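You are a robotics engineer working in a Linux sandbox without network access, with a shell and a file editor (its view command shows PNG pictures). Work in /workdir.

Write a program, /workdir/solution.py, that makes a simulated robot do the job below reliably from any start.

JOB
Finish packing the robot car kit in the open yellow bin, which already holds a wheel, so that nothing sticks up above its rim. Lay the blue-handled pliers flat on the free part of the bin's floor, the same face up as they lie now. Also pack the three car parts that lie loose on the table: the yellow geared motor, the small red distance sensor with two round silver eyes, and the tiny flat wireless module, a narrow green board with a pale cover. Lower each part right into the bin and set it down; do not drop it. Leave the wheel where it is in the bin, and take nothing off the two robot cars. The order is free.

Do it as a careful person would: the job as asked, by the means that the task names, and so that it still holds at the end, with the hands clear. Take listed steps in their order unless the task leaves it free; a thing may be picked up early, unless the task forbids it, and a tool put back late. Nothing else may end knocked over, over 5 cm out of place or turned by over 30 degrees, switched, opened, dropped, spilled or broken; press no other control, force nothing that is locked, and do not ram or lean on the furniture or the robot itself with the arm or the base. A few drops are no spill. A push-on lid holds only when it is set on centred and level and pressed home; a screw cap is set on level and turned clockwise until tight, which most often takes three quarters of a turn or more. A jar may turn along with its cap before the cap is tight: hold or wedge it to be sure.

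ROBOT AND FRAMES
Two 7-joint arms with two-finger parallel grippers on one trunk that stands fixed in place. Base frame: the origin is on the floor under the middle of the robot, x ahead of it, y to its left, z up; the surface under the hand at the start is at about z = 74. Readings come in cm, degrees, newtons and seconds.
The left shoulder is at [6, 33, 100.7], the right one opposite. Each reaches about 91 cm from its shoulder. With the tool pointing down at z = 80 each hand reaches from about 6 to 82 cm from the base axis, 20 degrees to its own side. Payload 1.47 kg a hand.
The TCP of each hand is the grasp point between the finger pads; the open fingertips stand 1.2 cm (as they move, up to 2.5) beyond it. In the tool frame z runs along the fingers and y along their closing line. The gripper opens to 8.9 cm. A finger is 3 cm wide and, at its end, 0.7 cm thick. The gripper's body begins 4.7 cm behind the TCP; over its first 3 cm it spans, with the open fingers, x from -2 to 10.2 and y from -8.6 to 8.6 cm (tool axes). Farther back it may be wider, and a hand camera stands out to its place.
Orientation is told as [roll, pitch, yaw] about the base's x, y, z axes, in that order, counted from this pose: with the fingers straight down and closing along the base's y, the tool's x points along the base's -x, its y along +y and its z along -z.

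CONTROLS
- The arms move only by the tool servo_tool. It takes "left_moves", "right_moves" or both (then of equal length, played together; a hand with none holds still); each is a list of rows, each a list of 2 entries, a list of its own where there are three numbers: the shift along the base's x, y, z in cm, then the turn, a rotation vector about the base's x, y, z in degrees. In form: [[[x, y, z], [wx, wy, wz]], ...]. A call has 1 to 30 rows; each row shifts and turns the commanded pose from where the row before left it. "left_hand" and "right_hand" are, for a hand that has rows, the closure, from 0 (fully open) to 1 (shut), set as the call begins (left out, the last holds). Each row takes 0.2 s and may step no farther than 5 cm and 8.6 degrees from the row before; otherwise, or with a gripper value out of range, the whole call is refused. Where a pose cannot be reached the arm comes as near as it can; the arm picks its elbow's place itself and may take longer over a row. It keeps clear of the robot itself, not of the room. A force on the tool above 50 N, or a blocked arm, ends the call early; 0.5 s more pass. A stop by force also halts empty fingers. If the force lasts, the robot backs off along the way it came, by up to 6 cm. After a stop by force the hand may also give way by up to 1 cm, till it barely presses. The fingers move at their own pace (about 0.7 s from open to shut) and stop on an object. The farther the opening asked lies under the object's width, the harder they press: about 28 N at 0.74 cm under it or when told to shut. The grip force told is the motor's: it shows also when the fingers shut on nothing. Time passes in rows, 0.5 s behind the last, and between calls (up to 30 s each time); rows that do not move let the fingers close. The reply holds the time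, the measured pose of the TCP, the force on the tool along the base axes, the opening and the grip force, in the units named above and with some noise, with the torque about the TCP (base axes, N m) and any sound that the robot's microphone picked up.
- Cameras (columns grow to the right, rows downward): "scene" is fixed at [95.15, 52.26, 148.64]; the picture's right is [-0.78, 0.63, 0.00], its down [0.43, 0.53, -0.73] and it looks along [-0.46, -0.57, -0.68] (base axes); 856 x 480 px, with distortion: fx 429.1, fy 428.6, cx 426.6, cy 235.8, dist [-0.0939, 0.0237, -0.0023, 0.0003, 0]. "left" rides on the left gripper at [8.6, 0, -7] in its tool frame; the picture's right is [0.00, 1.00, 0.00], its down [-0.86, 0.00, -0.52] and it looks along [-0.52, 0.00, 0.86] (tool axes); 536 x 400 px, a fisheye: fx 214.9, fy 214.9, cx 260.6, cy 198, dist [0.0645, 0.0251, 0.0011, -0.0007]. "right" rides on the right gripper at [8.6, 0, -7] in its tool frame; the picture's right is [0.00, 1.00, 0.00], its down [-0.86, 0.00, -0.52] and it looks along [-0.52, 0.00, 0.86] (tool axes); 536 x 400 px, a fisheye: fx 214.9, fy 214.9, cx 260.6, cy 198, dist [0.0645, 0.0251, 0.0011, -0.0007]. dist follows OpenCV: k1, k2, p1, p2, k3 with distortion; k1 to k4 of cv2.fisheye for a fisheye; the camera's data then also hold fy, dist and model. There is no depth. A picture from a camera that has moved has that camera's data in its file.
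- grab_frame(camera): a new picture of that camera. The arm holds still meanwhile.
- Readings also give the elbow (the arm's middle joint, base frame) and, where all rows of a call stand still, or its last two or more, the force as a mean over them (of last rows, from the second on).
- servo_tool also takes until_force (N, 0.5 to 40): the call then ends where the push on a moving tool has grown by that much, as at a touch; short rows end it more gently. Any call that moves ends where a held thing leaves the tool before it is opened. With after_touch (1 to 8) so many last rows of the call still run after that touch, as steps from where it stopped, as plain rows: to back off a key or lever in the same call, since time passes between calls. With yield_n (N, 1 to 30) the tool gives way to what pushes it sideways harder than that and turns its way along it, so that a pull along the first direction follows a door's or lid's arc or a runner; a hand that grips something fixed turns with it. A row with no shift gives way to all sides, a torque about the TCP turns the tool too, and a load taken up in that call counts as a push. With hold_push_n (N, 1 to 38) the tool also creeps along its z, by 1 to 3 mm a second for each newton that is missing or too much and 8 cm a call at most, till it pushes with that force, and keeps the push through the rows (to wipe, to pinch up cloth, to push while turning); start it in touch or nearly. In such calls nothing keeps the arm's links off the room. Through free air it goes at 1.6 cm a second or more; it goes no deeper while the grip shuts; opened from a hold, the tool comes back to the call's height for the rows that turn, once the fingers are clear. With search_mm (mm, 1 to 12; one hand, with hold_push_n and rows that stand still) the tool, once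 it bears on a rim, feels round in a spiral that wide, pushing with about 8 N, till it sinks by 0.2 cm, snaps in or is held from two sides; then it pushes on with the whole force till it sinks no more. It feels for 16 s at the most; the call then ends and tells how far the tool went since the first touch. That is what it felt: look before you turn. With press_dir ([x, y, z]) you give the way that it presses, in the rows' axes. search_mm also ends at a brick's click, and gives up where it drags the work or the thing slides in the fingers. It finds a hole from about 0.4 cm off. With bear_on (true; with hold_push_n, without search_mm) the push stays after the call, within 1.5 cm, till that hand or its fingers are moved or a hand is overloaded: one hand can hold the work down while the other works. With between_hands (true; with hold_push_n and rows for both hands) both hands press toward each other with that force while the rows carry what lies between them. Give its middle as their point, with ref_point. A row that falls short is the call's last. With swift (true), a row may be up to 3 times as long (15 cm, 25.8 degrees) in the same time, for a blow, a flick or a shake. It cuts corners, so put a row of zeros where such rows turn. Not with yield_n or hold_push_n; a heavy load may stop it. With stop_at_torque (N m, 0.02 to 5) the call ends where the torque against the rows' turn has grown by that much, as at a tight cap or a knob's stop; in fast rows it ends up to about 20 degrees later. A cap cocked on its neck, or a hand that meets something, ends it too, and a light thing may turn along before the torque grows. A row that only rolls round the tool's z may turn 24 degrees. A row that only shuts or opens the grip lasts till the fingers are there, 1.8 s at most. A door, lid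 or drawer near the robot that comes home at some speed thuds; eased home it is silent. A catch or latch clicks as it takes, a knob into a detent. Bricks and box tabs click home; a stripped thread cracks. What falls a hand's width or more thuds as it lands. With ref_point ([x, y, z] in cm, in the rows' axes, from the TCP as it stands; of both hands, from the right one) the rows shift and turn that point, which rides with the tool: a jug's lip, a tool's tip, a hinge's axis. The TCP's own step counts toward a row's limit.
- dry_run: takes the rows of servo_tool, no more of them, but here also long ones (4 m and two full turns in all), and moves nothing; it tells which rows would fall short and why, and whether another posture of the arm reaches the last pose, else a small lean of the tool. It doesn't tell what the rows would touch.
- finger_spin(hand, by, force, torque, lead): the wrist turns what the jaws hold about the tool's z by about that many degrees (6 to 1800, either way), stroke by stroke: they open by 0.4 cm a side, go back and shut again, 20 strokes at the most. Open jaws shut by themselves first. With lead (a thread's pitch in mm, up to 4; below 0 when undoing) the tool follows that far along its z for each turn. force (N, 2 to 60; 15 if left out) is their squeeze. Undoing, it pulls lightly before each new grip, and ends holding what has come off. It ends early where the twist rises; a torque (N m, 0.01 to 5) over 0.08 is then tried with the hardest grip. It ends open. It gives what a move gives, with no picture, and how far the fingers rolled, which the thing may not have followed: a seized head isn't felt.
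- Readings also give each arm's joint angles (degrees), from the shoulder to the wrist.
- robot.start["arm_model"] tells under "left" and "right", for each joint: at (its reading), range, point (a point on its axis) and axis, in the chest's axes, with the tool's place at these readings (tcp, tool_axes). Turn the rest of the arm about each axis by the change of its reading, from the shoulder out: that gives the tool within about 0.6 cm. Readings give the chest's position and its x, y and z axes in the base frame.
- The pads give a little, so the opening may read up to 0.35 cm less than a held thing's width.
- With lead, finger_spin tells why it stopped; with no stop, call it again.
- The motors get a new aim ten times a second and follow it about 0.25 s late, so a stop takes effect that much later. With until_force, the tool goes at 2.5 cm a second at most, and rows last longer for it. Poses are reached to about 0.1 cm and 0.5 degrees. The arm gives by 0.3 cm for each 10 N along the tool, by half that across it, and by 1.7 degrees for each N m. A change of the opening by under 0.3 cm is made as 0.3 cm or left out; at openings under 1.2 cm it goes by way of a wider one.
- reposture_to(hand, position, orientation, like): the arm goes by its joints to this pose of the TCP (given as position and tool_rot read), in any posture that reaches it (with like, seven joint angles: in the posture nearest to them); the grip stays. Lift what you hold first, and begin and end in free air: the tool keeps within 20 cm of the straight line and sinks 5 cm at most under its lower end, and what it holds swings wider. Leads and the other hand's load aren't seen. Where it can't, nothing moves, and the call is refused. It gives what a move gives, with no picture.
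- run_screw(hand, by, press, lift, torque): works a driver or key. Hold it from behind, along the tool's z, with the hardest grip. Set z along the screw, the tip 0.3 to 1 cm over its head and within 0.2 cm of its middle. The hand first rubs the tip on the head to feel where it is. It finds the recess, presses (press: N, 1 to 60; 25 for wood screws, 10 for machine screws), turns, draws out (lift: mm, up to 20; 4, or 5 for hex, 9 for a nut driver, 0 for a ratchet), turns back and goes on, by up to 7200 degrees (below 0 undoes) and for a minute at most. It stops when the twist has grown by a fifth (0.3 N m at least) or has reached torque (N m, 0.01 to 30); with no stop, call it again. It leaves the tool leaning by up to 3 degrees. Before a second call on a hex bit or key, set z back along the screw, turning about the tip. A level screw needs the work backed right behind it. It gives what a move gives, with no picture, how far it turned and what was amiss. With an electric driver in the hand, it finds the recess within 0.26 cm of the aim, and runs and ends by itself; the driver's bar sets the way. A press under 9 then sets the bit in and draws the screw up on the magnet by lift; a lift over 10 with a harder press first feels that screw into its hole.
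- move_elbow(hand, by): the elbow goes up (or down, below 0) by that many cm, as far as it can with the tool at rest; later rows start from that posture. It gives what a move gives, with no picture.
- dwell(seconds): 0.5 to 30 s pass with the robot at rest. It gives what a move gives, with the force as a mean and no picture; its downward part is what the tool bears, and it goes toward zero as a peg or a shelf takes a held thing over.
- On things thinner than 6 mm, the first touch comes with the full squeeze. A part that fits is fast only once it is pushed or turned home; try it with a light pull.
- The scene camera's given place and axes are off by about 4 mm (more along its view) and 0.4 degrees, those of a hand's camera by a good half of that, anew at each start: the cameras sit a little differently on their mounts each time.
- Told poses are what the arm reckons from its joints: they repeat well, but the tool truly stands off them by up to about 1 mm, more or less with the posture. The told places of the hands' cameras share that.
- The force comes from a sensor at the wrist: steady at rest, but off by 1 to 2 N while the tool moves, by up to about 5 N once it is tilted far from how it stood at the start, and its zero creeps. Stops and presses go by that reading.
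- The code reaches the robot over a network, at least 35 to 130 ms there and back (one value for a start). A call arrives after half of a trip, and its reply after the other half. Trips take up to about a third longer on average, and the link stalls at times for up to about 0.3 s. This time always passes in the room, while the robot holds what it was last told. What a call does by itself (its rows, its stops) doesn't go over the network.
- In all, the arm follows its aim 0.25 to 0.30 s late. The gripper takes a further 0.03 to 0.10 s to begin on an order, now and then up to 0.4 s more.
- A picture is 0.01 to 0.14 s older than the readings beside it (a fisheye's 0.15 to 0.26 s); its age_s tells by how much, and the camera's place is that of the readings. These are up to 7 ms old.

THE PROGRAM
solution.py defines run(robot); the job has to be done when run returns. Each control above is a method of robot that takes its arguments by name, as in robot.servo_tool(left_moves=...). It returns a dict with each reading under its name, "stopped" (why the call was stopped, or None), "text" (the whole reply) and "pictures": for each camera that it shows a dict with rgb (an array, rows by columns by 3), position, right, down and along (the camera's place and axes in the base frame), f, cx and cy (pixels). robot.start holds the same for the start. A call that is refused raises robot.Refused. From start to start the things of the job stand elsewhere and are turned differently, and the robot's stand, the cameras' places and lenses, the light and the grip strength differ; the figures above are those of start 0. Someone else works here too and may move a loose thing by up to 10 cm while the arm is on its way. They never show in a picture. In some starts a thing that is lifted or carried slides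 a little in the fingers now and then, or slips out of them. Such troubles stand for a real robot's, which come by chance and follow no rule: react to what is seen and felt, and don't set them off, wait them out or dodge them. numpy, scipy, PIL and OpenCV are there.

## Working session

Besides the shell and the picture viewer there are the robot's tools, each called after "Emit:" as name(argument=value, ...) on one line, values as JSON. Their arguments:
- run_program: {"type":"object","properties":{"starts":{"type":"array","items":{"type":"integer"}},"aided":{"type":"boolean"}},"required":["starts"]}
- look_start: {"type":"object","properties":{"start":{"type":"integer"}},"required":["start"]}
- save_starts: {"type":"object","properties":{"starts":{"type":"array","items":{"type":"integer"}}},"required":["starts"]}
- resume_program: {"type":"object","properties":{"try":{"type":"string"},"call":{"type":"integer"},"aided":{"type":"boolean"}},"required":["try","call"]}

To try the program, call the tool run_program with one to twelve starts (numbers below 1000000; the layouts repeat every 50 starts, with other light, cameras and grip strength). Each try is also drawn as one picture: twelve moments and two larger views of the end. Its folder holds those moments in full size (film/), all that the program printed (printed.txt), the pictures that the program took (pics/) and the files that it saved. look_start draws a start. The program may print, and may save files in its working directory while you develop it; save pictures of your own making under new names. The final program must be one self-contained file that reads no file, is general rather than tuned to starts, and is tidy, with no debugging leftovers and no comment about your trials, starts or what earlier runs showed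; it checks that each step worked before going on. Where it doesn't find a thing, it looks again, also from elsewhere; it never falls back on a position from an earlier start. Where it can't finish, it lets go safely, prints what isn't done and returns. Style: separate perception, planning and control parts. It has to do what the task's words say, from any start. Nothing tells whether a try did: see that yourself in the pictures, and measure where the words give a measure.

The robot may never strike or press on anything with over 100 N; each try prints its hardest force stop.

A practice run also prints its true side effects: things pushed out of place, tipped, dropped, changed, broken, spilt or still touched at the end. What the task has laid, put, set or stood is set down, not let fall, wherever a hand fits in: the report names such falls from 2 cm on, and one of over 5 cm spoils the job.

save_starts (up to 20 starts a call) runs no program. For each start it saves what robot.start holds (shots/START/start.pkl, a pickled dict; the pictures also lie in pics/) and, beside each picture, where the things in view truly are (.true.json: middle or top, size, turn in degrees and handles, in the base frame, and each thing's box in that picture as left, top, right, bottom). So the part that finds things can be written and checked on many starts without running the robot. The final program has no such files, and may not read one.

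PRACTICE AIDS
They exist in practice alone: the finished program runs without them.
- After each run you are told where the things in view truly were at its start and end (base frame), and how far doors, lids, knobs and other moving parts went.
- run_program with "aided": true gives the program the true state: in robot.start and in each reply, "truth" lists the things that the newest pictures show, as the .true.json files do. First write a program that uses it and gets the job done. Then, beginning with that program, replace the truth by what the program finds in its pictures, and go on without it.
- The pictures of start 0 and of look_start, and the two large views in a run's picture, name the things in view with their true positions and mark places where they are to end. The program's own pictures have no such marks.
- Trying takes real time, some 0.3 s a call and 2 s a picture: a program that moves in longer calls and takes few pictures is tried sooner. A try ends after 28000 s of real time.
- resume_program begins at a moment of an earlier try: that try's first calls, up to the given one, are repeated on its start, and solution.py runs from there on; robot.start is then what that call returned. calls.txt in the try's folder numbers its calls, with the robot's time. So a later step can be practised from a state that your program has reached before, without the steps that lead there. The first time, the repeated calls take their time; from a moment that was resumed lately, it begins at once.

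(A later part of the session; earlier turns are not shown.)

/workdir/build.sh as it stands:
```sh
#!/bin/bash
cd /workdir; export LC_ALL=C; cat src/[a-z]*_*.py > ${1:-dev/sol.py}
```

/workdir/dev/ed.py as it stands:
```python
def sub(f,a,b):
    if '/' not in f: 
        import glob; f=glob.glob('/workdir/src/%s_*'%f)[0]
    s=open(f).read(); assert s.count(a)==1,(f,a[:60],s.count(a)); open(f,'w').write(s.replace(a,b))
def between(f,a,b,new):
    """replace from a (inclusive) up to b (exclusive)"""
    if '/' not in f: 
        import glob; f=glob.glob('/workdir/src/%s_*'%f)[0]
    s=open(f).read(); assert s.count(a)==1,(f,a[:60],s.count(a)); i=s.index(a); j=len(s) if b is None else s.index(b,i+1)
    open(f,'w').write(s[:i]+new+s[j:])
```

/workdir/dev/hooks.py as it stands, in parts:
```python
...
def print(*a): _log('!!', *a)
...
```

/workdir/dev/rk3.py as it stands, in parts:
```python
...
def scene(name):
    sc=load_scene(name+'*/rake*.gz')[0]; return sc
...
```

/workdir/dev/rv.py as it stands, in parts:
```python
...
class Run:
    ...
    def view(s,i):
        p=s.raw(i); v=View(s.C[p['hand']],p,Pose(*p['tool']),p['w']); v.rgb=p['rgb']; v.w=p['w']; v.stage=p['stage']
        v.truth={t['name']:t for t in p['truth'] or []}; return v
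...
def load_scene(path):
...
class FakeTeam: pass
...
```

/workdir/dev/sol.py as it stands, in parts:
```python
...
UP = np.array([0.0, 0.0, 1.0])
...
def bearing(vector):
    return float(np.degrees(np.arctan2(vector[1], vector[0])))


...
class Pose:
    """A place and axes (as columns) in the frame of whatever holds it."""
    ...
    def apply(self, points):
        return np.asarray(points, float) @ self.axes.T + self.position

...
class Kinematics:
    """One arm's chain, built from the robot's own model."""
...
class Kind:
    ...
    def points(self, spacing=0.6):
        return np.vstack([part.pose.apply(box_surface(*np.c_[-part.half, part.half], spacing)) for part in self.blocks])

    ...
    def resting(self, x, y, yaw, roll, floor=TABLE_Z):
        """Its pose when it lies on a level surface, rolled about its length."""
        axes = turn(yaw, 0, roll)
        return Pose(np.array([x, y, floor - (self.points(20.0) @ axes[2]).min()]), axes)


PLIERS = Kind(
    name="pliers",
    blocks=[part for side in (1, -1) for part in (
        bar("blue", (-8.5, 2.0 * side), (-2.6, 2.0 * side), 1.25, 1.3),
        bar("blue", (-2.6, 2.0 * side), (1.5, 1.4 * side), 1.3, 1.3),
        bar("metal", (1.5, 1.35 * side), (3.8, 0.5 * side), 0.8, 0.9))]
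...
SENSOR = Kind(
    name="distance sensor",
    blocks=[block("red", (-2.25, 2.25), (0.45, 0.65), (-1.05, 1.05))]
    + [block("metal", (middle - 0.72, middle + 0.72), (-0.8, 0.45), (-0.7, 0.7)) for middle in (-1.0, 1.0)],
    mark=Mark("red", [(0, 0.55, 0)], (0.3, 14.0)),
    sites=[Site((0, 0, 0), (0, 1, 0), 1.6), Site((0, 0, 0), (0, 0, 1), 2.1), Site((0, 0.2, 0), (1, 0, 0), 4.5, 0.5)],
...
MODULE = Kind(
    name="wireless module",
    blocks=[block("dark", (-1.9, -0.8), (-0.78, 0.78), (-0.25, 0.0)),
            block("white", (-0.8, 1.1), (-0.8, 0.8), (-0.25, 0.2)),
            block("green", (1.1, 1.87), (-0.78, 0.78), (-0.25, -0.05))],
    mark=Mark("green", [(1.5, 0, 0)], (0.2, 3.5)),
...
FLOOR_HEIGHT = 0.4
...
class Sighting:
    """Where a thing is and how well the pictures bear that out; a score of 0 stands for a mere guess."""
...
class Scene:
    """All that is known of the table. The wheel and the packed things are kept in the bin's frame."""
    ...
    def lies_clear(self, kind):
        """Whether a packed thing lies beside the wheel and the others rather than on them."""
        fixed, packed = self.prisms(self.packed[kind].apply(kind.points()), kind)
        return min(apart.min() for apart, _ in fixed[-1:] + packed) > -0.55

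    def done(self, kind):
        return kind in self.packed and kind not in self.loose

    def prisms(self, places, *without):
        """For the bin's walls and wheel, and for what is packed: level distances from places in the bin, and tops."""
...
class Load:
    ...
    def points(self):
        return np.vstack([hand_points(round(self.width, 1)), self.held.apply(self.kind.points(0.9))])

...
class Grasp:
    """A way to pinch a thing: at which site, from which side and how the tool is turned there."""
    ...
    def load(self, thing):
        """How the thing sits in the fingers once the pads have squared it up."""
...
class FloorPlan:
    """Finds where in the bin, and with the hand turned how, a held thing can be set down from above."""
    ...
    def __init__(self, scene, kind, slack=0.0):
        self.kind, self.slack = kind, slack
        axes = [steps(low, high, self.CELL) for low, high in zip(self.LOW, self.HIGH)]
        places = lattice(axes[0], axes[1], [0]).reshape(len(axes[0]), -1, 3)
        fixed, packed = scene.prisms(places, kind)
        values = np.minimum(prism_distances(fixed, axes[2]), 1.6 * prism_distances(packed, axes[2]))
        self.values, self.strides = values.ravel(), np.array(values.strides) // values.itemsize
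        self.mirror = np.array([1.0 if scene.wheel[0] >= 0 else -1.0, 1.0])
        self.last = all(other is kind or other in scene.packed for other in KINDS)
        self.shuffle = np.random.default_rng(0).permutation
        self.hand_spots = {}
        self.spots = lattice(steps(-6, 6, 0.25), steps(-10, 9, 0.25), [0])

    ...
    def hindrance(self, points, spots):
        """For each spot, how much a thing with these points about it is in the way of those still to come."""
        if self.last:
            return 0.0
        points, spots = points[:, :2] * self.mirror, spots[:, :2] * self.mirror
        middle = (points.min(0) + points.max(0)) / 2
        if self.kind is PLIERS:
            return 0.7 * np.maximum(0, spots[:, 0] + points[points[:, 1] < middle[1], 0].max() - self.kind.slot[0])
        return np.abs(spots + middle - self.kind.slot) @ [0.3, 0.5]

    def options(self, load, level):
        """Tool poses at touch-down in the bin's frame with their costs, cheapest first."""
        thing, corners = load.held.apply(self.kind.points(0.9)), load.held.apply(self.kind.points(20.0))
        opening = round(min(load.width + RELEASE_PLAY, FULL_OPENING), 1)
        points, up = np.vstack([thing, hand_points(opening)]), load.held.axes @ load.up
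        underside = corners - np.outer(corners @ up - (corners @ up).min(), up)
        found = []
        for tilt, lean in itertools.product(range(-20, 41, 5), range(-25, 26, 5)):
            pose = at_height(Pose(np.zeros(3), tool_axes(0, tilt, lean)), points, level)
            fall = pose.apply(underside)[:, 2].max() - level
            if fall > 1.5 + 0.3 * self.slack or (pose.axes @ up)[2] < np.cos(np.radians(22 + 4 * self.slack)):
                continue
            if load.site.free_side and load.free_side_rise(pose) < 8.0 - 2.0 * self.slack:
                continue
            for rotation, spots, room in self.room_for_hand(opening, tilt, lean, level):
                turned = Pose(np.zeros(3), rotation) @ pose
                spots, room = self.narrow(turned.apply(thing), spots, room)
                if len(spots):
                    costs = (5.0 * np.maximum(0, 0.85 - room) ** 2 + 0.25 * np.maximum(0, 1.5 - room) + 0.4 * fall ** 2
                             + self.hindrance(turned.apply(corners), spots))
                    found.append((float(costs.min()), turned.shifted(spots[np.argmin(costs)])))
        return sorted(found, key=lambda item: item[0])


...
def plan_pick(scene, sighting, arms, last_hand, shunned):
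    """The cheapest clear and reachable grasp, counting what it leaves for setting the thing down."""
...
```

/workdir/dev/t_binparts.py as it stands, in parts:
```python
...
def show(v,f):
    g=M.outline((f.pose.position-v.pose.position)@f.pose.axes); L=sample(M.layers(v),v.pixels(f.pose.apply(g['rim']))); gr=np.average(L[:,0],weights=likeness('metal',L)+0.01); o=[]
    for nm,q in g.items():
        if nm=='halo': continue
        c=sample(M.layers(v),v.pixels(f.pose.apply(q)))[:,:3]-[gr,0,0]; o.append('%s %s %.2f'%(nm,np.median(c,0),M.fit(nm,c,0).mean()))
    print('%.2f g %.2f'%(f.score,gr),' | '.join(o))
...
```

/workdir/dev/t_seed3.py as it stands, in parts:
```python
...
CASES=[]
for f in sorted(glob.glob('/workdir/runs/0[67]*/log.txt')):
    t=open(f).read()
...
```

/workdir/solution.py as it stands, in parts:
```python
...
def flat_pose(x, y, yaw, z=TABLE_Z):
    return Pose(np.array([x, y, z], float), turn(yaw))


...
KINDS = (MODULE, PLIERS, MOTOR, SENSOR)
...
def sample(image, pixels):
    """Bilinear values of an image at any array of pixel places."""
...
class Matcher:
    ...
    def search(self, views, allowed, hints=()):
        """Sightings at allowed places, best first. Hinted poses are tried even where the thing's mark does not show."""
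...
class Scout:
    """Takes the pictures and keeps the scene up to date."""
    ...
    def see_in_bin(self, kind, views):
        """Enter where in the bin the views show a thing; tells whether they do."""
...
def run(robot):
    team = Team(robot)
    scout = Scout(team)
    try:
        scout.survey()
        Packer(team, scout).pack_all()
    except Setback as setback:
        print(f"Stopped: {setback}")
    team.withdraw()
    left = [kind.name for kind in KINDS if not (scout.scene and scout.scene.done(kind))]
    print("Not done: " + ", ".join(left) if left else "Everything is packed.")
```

```bash
cd /workdir; sed -n 150,175p src/f_space.py; grep -n "def prism_distances" -A8 src/*.py; grep -n "def plan_set_down" -A22 src/g_plan.py; grep -n "FloorPlan(" src/g_plan.py; grep -n "def plan_pick" -A50 src/g_plan.py; grep -n "lower\|confirm\|plan " runs/075_start1029/log.txt | cut -c1-200; ls runs/075_start1029/*.gz; grep -n "scene%\|gzip" dev/hooks.py
```

```text
    def prisms(self, places, *without):
        """For the bin's walls and wheel, and for what is packed: level distances from places in the bin, and tops."""
        def prism(part):
            corners = part.pose.apply(lattice(*np.c_[-part.half, part.half]))
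            axes = turn(bearing(part.pose.axes[:, 0]))
            half = np.abs((corners - part.pose.position) @ axes).max(0)
            upright = Block(part.colour, Pose(part.pose.position, axes), np.r_[half[:2], 1e3])
            return upright.distance(places), corners[:, 2].max()

        wheel = (np.linalg.norm(places[..., :2] - self.wheel, axis=-1) - WHEEL_RADIUS, WHEEL_HEIGHT)
        packed = [prism(replace(part, pose=pose @ part.pose))
                  for kind, pose in self.packed.items() if kind not in without for part in kind.blocks]
        return [prism(wall) for wall in BIN_WALLS] + [wheel], packed

    def obstacle_field(self, *without):
        """Distances from the clutter, the bin and the things other than the given ones."""
        clutter = self.clutter
        values = clutter.distances(self.bin_pose).values.copy()
        places = lattice(clutter.axes[0], clutter.axes[1], [TABLE_Z]).reshape(values.shape[:2] + (3,))
        near = np.linalg.norm(places - self.bin_pose.position, axis=-1) < 30
        fixed, packed = self.prisms(self.bin_pose.inverse().apply(places[near]), *without)
        values[near] = np.minimum(values[near], prism_distances(fixed + packed, clutter.axes[2] - TABLE_Z))
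        for kind, sighting in self.loose.items():
            if kind not in without:
                near = np.linalg.norm(places - sighting.pose.position, axis=-1) < 18
                points = places[near][:, None] + np.outer(clutter.axes[2] - TABLE_Z, UP)
src/f_space.py:180:def prism_distances(prisms, heights):
src/f_space.py-181-    """Distances from upright prisms, for each of their places and each of the heights."""
src/f_space.py-182-    result = np.float32(100.0)
src/f_space.py-183-    for apart, top in prisms:
src/f_space.py-184-        above = (heights - top).astype(np.float32)
src/f_space.py-185-        apart = apart[..., None].astype(np.float32)
src/f_space.py-186-        distance = np.hypot(np.maximum(apart, 0), np.maximum(above, 0)) + np.minimum(np.maximum(apart, above), 0)
src/f_space.py-187-        result = np.minimum(result, distance)
src/f_space.py-188-    return result
412:def plan_set_down(scene, kinematics, load, tool, level, shunned):
413-    """The best tool pose at touch-down in the bin's frame, rather one that turns the tool little, or None."""
414-    def bother(pose):
415-        return angle_between(pose.axes, axes) / 200 + sum(alike(pose, other, 2.0, 40.0) for other in shunned)
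416-
417-    axes = (scene.bin_pose.inverse() @ tool).axes
418-    options = [(cost + bother(pose), pose) for cost, pose in FloorPlan(scene, load.kind, 1.0).options(load, level)]
419-    options.sort(key=lambda item: item[0])
420-    return first_reachable(kinematics, scene.obstacle_field(), scene.bin_pose, options, load.points)[1]
421-
422-
423-def lift_off(obstacles, load, tool):
424-    """Where to lift a load first: straight up or, where there is more room that way, back along the fingers."""
425-    def tightness(end):
426-        return sum(np.maximum(0, 1.5 - obstacles(pose.apply(load.points))).sum() for pose in blend(tool, end, 1.0))
427-
428-    ends = [tool.shifted(5.0 * (1 - share) * UP - share * STAND_OFF * tool.axes[:, 2]) for share in (0.0, 0.5, 1.0)]
429-    return min(ends, key=tightness)
430-
431-
432-def crossings(shoulder, load, start, end):
433-    """Ways between two poses at one height: direct, or turning the upright tool at either end or within easy reach."""
434-    def upright(place, pose):
386:    obstacles, floor = scene.obstacle_field(kind), FloorPlan(scene, kind)
418:    options = [(cost + bother(pose), pose) for cost, pose in FloorPlan(scene, load.kind, 1.0).options(load, level)]
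383:def plan_pick(scene, sighting, arms, last_hand, shunned):
384-    """The cheapest clear and reachable grasp, counting what it leaves for setting the thing down."""
385-    kind, thing = sighting.kind, sighting.pose
386-    obstacles, floor = scene.obstacle_field(kind), FloorPlan(scene, kind)
387-    level, plain_cost = plain_set_down(floor, thing)
388-    best, options = None, {}
389-    for cost, grasp in clear_grasps(grasp_choices(kind, thing), thing, obstacles, shunned):
390-        if best is not None and (cost + plain_cost - 0.9 >= best.cost or len(options) >= 60):
391-            break
392-        key = (id(grasp.site), grasp.flip, grasp.tilt, grasp.lean)
393-        if key in options:
394-            continue
395-        load = grasp.load(thing)
396-        for hand, kinematics in arms.items():
397-            entry = way_in(kinematics, obstacles, grasp, thing)
398-            if entry is None:
399-                continue
400-            if key not in options:
401-                options[key] = floor.options(load, level)
402-            place_cost, target = first_reachable(kinematics, obstacles, scene.bin_pose, options[key], load.points)
403-            if place_cost > plain_cost + REGRASP_COST:
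404-                place_cost, target = plain_cost + REGRASP_COST, None
405-            stretch = np.linalg.norm((thing.position - kinematics.shoulder)[:2])
406-            total = cost + place_cost + 0.005 * stretch + 0.05 * (hand != last_hand)
407-            if best is None or total < best.cost:
408-                best = Plan(hand, grasp, entry, target, level, total, cost)
409-    return best
410-
411-
412-def plan_set_down(scene, kinematics, load, tool, level, shunned):
413-    """The best tool pose at touch-down in the bin's frame, rather one that turns the tool little, or None."""
414-    def bother(pose):
415-        return angle_between(pose.axes, axes) / 200 + sum(alike(pose, other, 2.0, 40.0) for other in shunned)
416-
417-    axes = (scene.bin_pose.inverse() @ tool).axes
418-    options = [(cost + bother(pose), pose) for cost, pose in FloorPlan(scene, load.kind, 1.0).options(load, level)]
419-    options.sort(key=lambda item: item[0])
420-    return first_reachable(kinematics, scene.obstacle_field(), scene.bin_pose, options, load.points)[1]
421-
422-
423-def lift_off(obstacles, load, tool):
424-    """Where to lift a load first: straight up or, where there is more room that way, back along the fingers."""
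425-    def tightness(end):
426-        return sum(np.maximum(0, 1.5 - obstacles(pose.apply(load.points))).sum() for pose in blend(tool, end, 1.0))
427-
428-    ends = [tool.shifted(5.0 * (1 - share) * UP - share * STAND_OFF * tool.axes[:, 2]) for share in (0.0, 0.5, 1.0)]
429-    return min(ends, key=tightness)
430-
431-
432-def crossings(shoulder, load, start, end):
433-    """Ways between two poses at one height: direct, or turning the upright tool at either end or within easy reach."""
2:[ 45|38] plan geared right site [0.5  0.   1.83] flip -1 skew 0 tilt 0 lean 0 play 1.0 strain 0.00 cost 0.76 lvl 0.4 -> [ 2.5  -0.75] [180.   0.  -5.]
3:[ 45|38] plan distan right site [0.  0.  1.6] flip 1 skew 0 tilt 0 lean 0 play 1.0 strain 0.00 cost 0.65 lvl 0.4 -> [ 3.5 -4. ] [180.   5.   5.]
5:[203|111] plan distan right site [0.  0.  1.6] flip 1 skew 0 tilt 10 lean 0 play 1.0 strain 0.08 cost 0.69 lvl 0.4 -> [ 3.5 -4. ] [180.  10.   5.]
11:[284|132] lower True early -0.09 at [ 3.5  -4.    3.71] [180.  10.   5.] F [-0.4 -0.1  0.9] w 1.36
12:[295|139] confirm #35 True  at [ 3.84 -4.17  1.3 ] bin [41.05 14.93] -0.5 
24:[392|171] lower True early 0.02 at [17.62 -9.12  3.07] [ 43. -21.  11.] F [-0.2  0.4 -1.9] w 1.40
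28:[408|184] plan pliers left site [-2.   -1.92  1.44] flip -1 skew 0 tilt -10 lean 0 play 0.6 strain 0.08 cost 1.67 lvl 0.4 -> [-1. -4.] [ 90. -10.  10.]
32:[460|202] lower True early 0.00 at [26.01  2.26  2.96] [-36. -11.  10.] F [ 0.   0.4 -1.6] w 1.56
48:[708|383] lower True early 0.26 at [28.11  6.75  3.07] [137.  20.  11.] F [ 0.3  0.4 -0.8] w 1.40
52:[723|396] plan wirele left site [0.  0.  1.6] flip 1 skew 0 tilt 20 lean 0 play 1.0 strain 0.32 cost 1.74 lvl 0.4 -> [ 4.   -7.25] [180.  15.  20.]
58:[783|414] lower True early -0.18 at [ 4.   -7.25  3.65] [180.  15.  20.] F [0.9 0.3 2.2] w 1.60
59:[794|421] confirm #67 True  at [ 3.31 -8.32  0.65] bin [41.11 15.08] -0.2 
61:[804|430] plan pliers left site [-2.    1.92  1.44] flip 1 skew 0 tilt 10 lean 0 play 0.6 strain 0.08 cost 1.49 lvl 0.4 -> [-1.    0.75] [90. 10. 10.]
67:[850|448] lower True early -0.07 at [-0.75  0.75  3.39] [90. 10. 10.] F [-0.1  0.6 -0.7] w 1.56
68:[862|455] confirm #73 True  at [-2.62 -1.91  1.2 ] bin [40.98 15.03] -0.1 
69:[862|455] plan geared right site [0.5  0.   1.83] flip -1 skew 0 tilt 0 lean 0 play 1.0 strain 0.00 cost 1.73 lvl 0.4 -> [ 2.75 -0.75] [180.   0.   5.]
75:[914|474] lower True early 0.01 at [ 2.5  -0.75  3.11] [180.   0.   5.] F [ 0.1 -0.2  0.4] w 1.84
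76:[926|481] confirm #76 True  at [ 3.26 -0.65  1.5 ] bin [40.99 14.9 ] -0.2 
runs/075_start1029/rake149.gz
runs/075_start1029/rake269.gz
runs/075_start1029/scene164.gz
102:import gzip as _gz
```

```bash
cd /workdir/dev && cp -r ../src ../bak/src_076 && python3 - <<'E'
from ed import *
between('f','''        fixed, packed = self.prisms(self.packed[kind].apply(kind.points()), kind)
''','''    def done(self, kind):''','''        others = [other for other in self.packed if other is not kind]
        fixed, packed = self.prisms(self.packed[kind].apply(kind.points()), kind)
        covered = [prism for other in others
                   for prism in self.prisms(self.packed[other].apply(other.points()), *others)[1]]
        return min(apart.min() for apart, _ in fixed[-1:] + packed + covered) > -0.55

''')
sub('g','''        self.shuffle = np.random''','''        self.pliers_to_come = PLIERS not in scene.packed
        self.shuffle = np.random''')
sub('g','''        return np.abs(spots + middle - self.kind.slot) @ [0.3, 0.5]
''','''        in_pliers_half = np.maximum(0, -spots[:, 0] - points[:, 0].min()) * self.pliers_to_come
        return np.abs(spots + middle - self.kind.slot) @ [0.3, 0.5] + 2.5 * in_pliers_half

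    def overhang(self, points, spots):
        """For each spot, how far the pliers would reach over what is packed; they belong on free floor."""
        if self.kind is not PLIERS:
            return 0.0
        cells = np.unique(self.cells(points * [1, 1, 0] + FLOOR_HEIGHT * UP) @ self.strides)
        shifts = np.round(spots / self.CELL).astype(int) @ self.strides
        return np.maximum(0, 0.5 - self.values[shifts[:, None] + cells].min(1))
''')
sub('g','''                             + self.hindrance(turned.apply(corners), spots))''','''                             + self.hindrance(turned.apply(corners), spots)
                             + 4.0 * self.overhang(turned.apply(thing), spots))''')
E
cp sol.py sol_old.py; ../build.sh; awk 'length>120' ../src/*.py
cat > t_lane.py <<'E'
from rv import *
import sol_old, sol
from multiprocessing import Pool
sc0,K,tools,joints,loads=load_scene('075_start1029/scene164.gz')
def setup(S):
    import gzip
    d=pickle.load(gzip.open('/workdir/runs/075_start1029/scene164.gz','rb'))
    sc=S.Scene(S.Pose(*d['bin']),d['wheel']); c=sc.clutter
    c.solid=np.unpackbits(d['solid'])[:c.solid.size].reshape(c.solid.shape).astype(bool); c.table=d['table']
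    return sc,{h:S.Kinematics(d['start'],h) for h in('left','right')}
def work(a):
    S=(sol_old,sol)[a]; out=[]
    for name,mod in (('lane',(-0.2,-7,150)),('usual',(3.3,-8.2,7)),('usual2',(2.1,-8,61)),('usual3',(1.1,-8,70))):
        sc,K=setup(S)
        sc.packed={S.SENSOR:S.SENSOR.resting(3.8,-4.1,-1,17,0.4),S.MODULE:S.MODULE.resting(*mod,0,0.4)}
        s=S.Sighting(S.PLIERS,S.PLIERS.resting(62,10,41,0),1); sc.loose={S.PLIERS:s}
        t=time.time(); p=S.plan_pick(sc,s,K,'left',[])
        q=p.target and p.target@p.grasp.load(s.pose).held
        if q: sc.packed[S.PLIERS]=S.PLIERS.resting(*q.position[:2],S.bearing(q.axes[:,0]),0,0.4)
        out.append('%d pliers %s cost %.2f %s clear %s %.1fs'%(a,name,p.cost,q and (q.position.round(1),round(S.bearing(q.axes[:,0]))),q and sc.lies_clear(S.PLIERS),time.time()-t))
    sc,K=setup(S); sc.packed={S.MODULE:S.MODULE.resting(-0.2,-7,150,0,0.4),S.PLIERS:S.PLIERS.resting(-2.62,-1.5,-83,0,0.4)}
    out.append('%d as in 2729: clear %s'%(a,sc.lies_clear(S.PLIERS)))
    for x,y,yaw in ((80,8,-60),(78,4,10),(76,8,60),(82,10,100),(74,-2,140)):
        sc,K=setup(S); sc.packed={S.SENSOR:S.SENSOR.resting(3.8,-4.1,-1,17,0.4)}
        s=S.Sighting(S.MODULE,S.MODULE.resting(x,y,yaw,0),1); sc.loose={S.MODULE:s}
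        p=S.plan_pick(sc,s,K,'left',[])
        if p is None: out.append('none'); continue
        q=p.target and p.target@p.grasp.load(s.pose).held
        out.append('%d module w %.1f tilt %d cost %.2f %s'%(a,p.grasp.site.width,p.grasp.tilt,p.cost,q and (q.position.round(1),round(S.bearing(q.axes[:,0])))))
    sc,K=setup(S); sc.packed={S.SENSOR:S.SENSOR.resting(3.8,-4.1,-1,17,0.4)}
    th=S.MODULE.resting(75,5,0,0); F=S.FloorPlan(sc,S.MODULE)
    for tilt in (-20,0,20,30):
        g=S.Grasp(S.MODULE,[x for x in S.MODULE.sites if x.width>3][0],1,0,tilt,0,1.0); o=F.options(g.load(th),0.4)
        q=o and o[0][1]@g.load(th).held
        out.append('%d lengthwise tilt %d %s'%(a,tilt,o and (round(o[0][0],2),q.position.round(1),round(S.bearing(q.axes[:,0])))))
    return '\n'.join(out)
with Pool(2) as p:
    for o in p.imap(work,(0,1)): print(o)
E
OMP_NUM_THREADS=1 timeout 150 python3 t_lane.py; grep -n "^REGRASP_COST" sol.py
```

```text
0 pliers lane cost 1.99 (array([-3.3, -0.6,  1.7]), -94) clear True 6.4s
0 pliers usual cost 1.46 (array([-3.1, -1.6,  1.7]), -86) clear True 6.1s
0 pliers usual2 cost 1.46 (array([-3.1, -1.6,  1.7]), -86) clear True 6.2s
0 pliers usual3 cost 1.46 (array([-3.1, -1.6,  1.7]), -86) clear True 6.8s
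0 as in 2729: clear True
0 module w 1.6 tilt 30 cost 2.83 (array([ 3.1, -8.3,  1.1]), -20)
0 module w 1.6 tilt -20 cost 2.35 (array([ 1.3, -8.2,  1.1]), 67)
0 module w 1.6 tilt 30 cost 2.36 (array([ 3.1, -8.3,  1.1]), -20)
0 module w 3.8 tilt 30 cost 4.80 (array([-0.7, -6.2,  0.9]), -38)
0 module w 1.6 tilt -20 cost 2.32 (array([ 1.3, -8.2,  1.1]), -113)
0 lengthwise tilt -20 (2.76, array([ 1.1, -8. ,  1.1]), -32)
0 lengthwise tilt 0 (2.0, array([ 1.5, -7.5,  1.2]), 150)
0 lengthwise tilt 20 (2.1, array([ 1.2, -8. ,  1.3]), 149)
0 lengthwise tilt 30 (2.63, array([-0.7, -6.2,  0.9]), -38)
1 pliers lane cost 2.19 (array([-3.3, -0.3,  1.7]), -94) clear True 6.7s
1 pliers usual cost 1.46 (array([-3.1, -1.6,  1.7]), -86) clear True 6.4s
1 pliers usual2 cost 1.46 (array([-3.1, -1.6,  1.7]), -86) clear True 6.2s
1 pliers usual3 cost 1.46 (array([-3.1, -1.6,  1.7]), -86) clear True 6.5s
1 as in 2729: clear False
1 module w 1.6 tilt 30 cost 2.83 (array([ 3.1, -8.3,  1.1]), -20)
1 module w 1.6 tilt -20 cost 2.39 (array([ 1.7, -7.4,  1. ]), -95)
1 module w 1.6 tilt 30 cost 2.36 (array([ 3.1, -8.3,  1.1]), -20)
1 module w 3.8 tilt -30 cost 5.07 None
1 module w 1.6 tilt 30 cost 2.37 (array([ 3.1, -8.3,  1.1]), 160)
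1 lengthwise tilt -20 (3.21, array([ 1.8, -8.1,  1.2]), -33)
1 lengthwise tilt 0 (2.33, array([ 1.9, -7.4,  1.4]), 149)
1 lengthwise tilt 20 (3.11, array([ 1.8, -8.1,  1.2]), 147)
1 lengthwise tilt 30 (3.62, array([ 1.9, -6.4,  1.1]), 147)
1095:REGRASP_COST = 2.0
```

```bash
cd /workdir/dev && cat > t_alarm.py <<'E'
from rv import *
import re
from multiprocessing import Pool
D=[f for f in sorted(glob.glob('/workdir/runs/0[67]*/log.txt'))[::-1] if 'Everything is packed' in open(f).read() and glob.glob(f[:-7]+'v030.pkl')+glob.glob(f[:-7]+'v020.pkl')][:36]
def work(f):
    try:
        name=f.split('/')[-2]; t=open(f).read(); R=Run(name)
        wheel=np.array(re.search(r'wheel \[([^\]]*)\]',t)[1].split(),float)
        sc=None; S=Scout(FakeTeam()); kind=None; res=[]
        for l in t.splitlines():
            m=re.search(r'\] plan (\w+)',l)
            if m: kind=[k for k in KINDS if k.name.startswith(m[1])][0]
            m=re.search(r'confirm #(\d+) True\s+at \[([^\]]*)\] bin \[([^\]]*)\] (\S+)',l)
            if m:
                b=flat_pose(*np.array(m[3].split(),float),float(m[4]))
                if sc is None: sc=S.scene=Scene(b,wheel)
                sc.bin_pose=b; V=[R.view(int(m[1]))]
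                at=np.array(m[2].split(),float); sc.packed[kind]=kind.resting(at[0],at[1],0,0,0.4)
                S.see_in_bin(kind,V)
                for o in [o for o in sc.packed if o is not kind]: S.see_in_bin(o,V)
                if kind is PLIERS:
                    others=[o for o in sc.packed if o is not kind]
                    cov=[p for o in others for p in sc.prisms(sc.packed[o].apply(o.points()),*others)[1]]
                    return '%s %s %.2f'%(name,sc.lies_clear(PLIERS),min([a.min() for a,_ in cov]+[9]))
        return name+' -'
    except Exception as e: return f+' ERR '+repr(e)[:80]
with Pool(2) as p:
    for o in p.imap(work,D): print(o,flush=True)
E
OMP_NUM_THREADS=1 timeout 100 python3 t_alarm.py | tr '\n' ';'; cd ..; ./build.sh solution.py; python3 -c "import solution"; cp solution.py bak/final_079.py; echo; python3 -c "
import random; r=random.SystemRandom(); 
L=r.sample(range(50),8); print([3000+50*r.randrange(20)+l for l in L], L)"
```

```text
076_start1140 True 2.25;076_start1097 True 1.84;076_start1090 True 0.75;076_start1087 True 1.59;076_start1078 True 1.97;075_start1042 True 1.99;075_start1040 True 1.55;075_start1037 True 2.98;075_start1029 True 2.13;075_start1026 True 1.60;075_start1021 True 0.81;075_start1015 True 2.34;075_start1007 True 3.06;073_start428 True 2.36;073_start401 True 1.79;073_start198 True 2.24;073_start197 True 1.96;073_start190 True 0.52;071_start98 -;071_start148 -;071_start147 -;071_start140 -;070_start97 -;070_start90 -;070_start87 -;070_start51 -;070_start128 -;061_start42 -;060_start47 -;060_start46 -;
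[3783, 3150, 3754, 3130, 3791, 3199, 3860, 3670] [33, 0, 4, 30, 41, 49, 10, 20]
```

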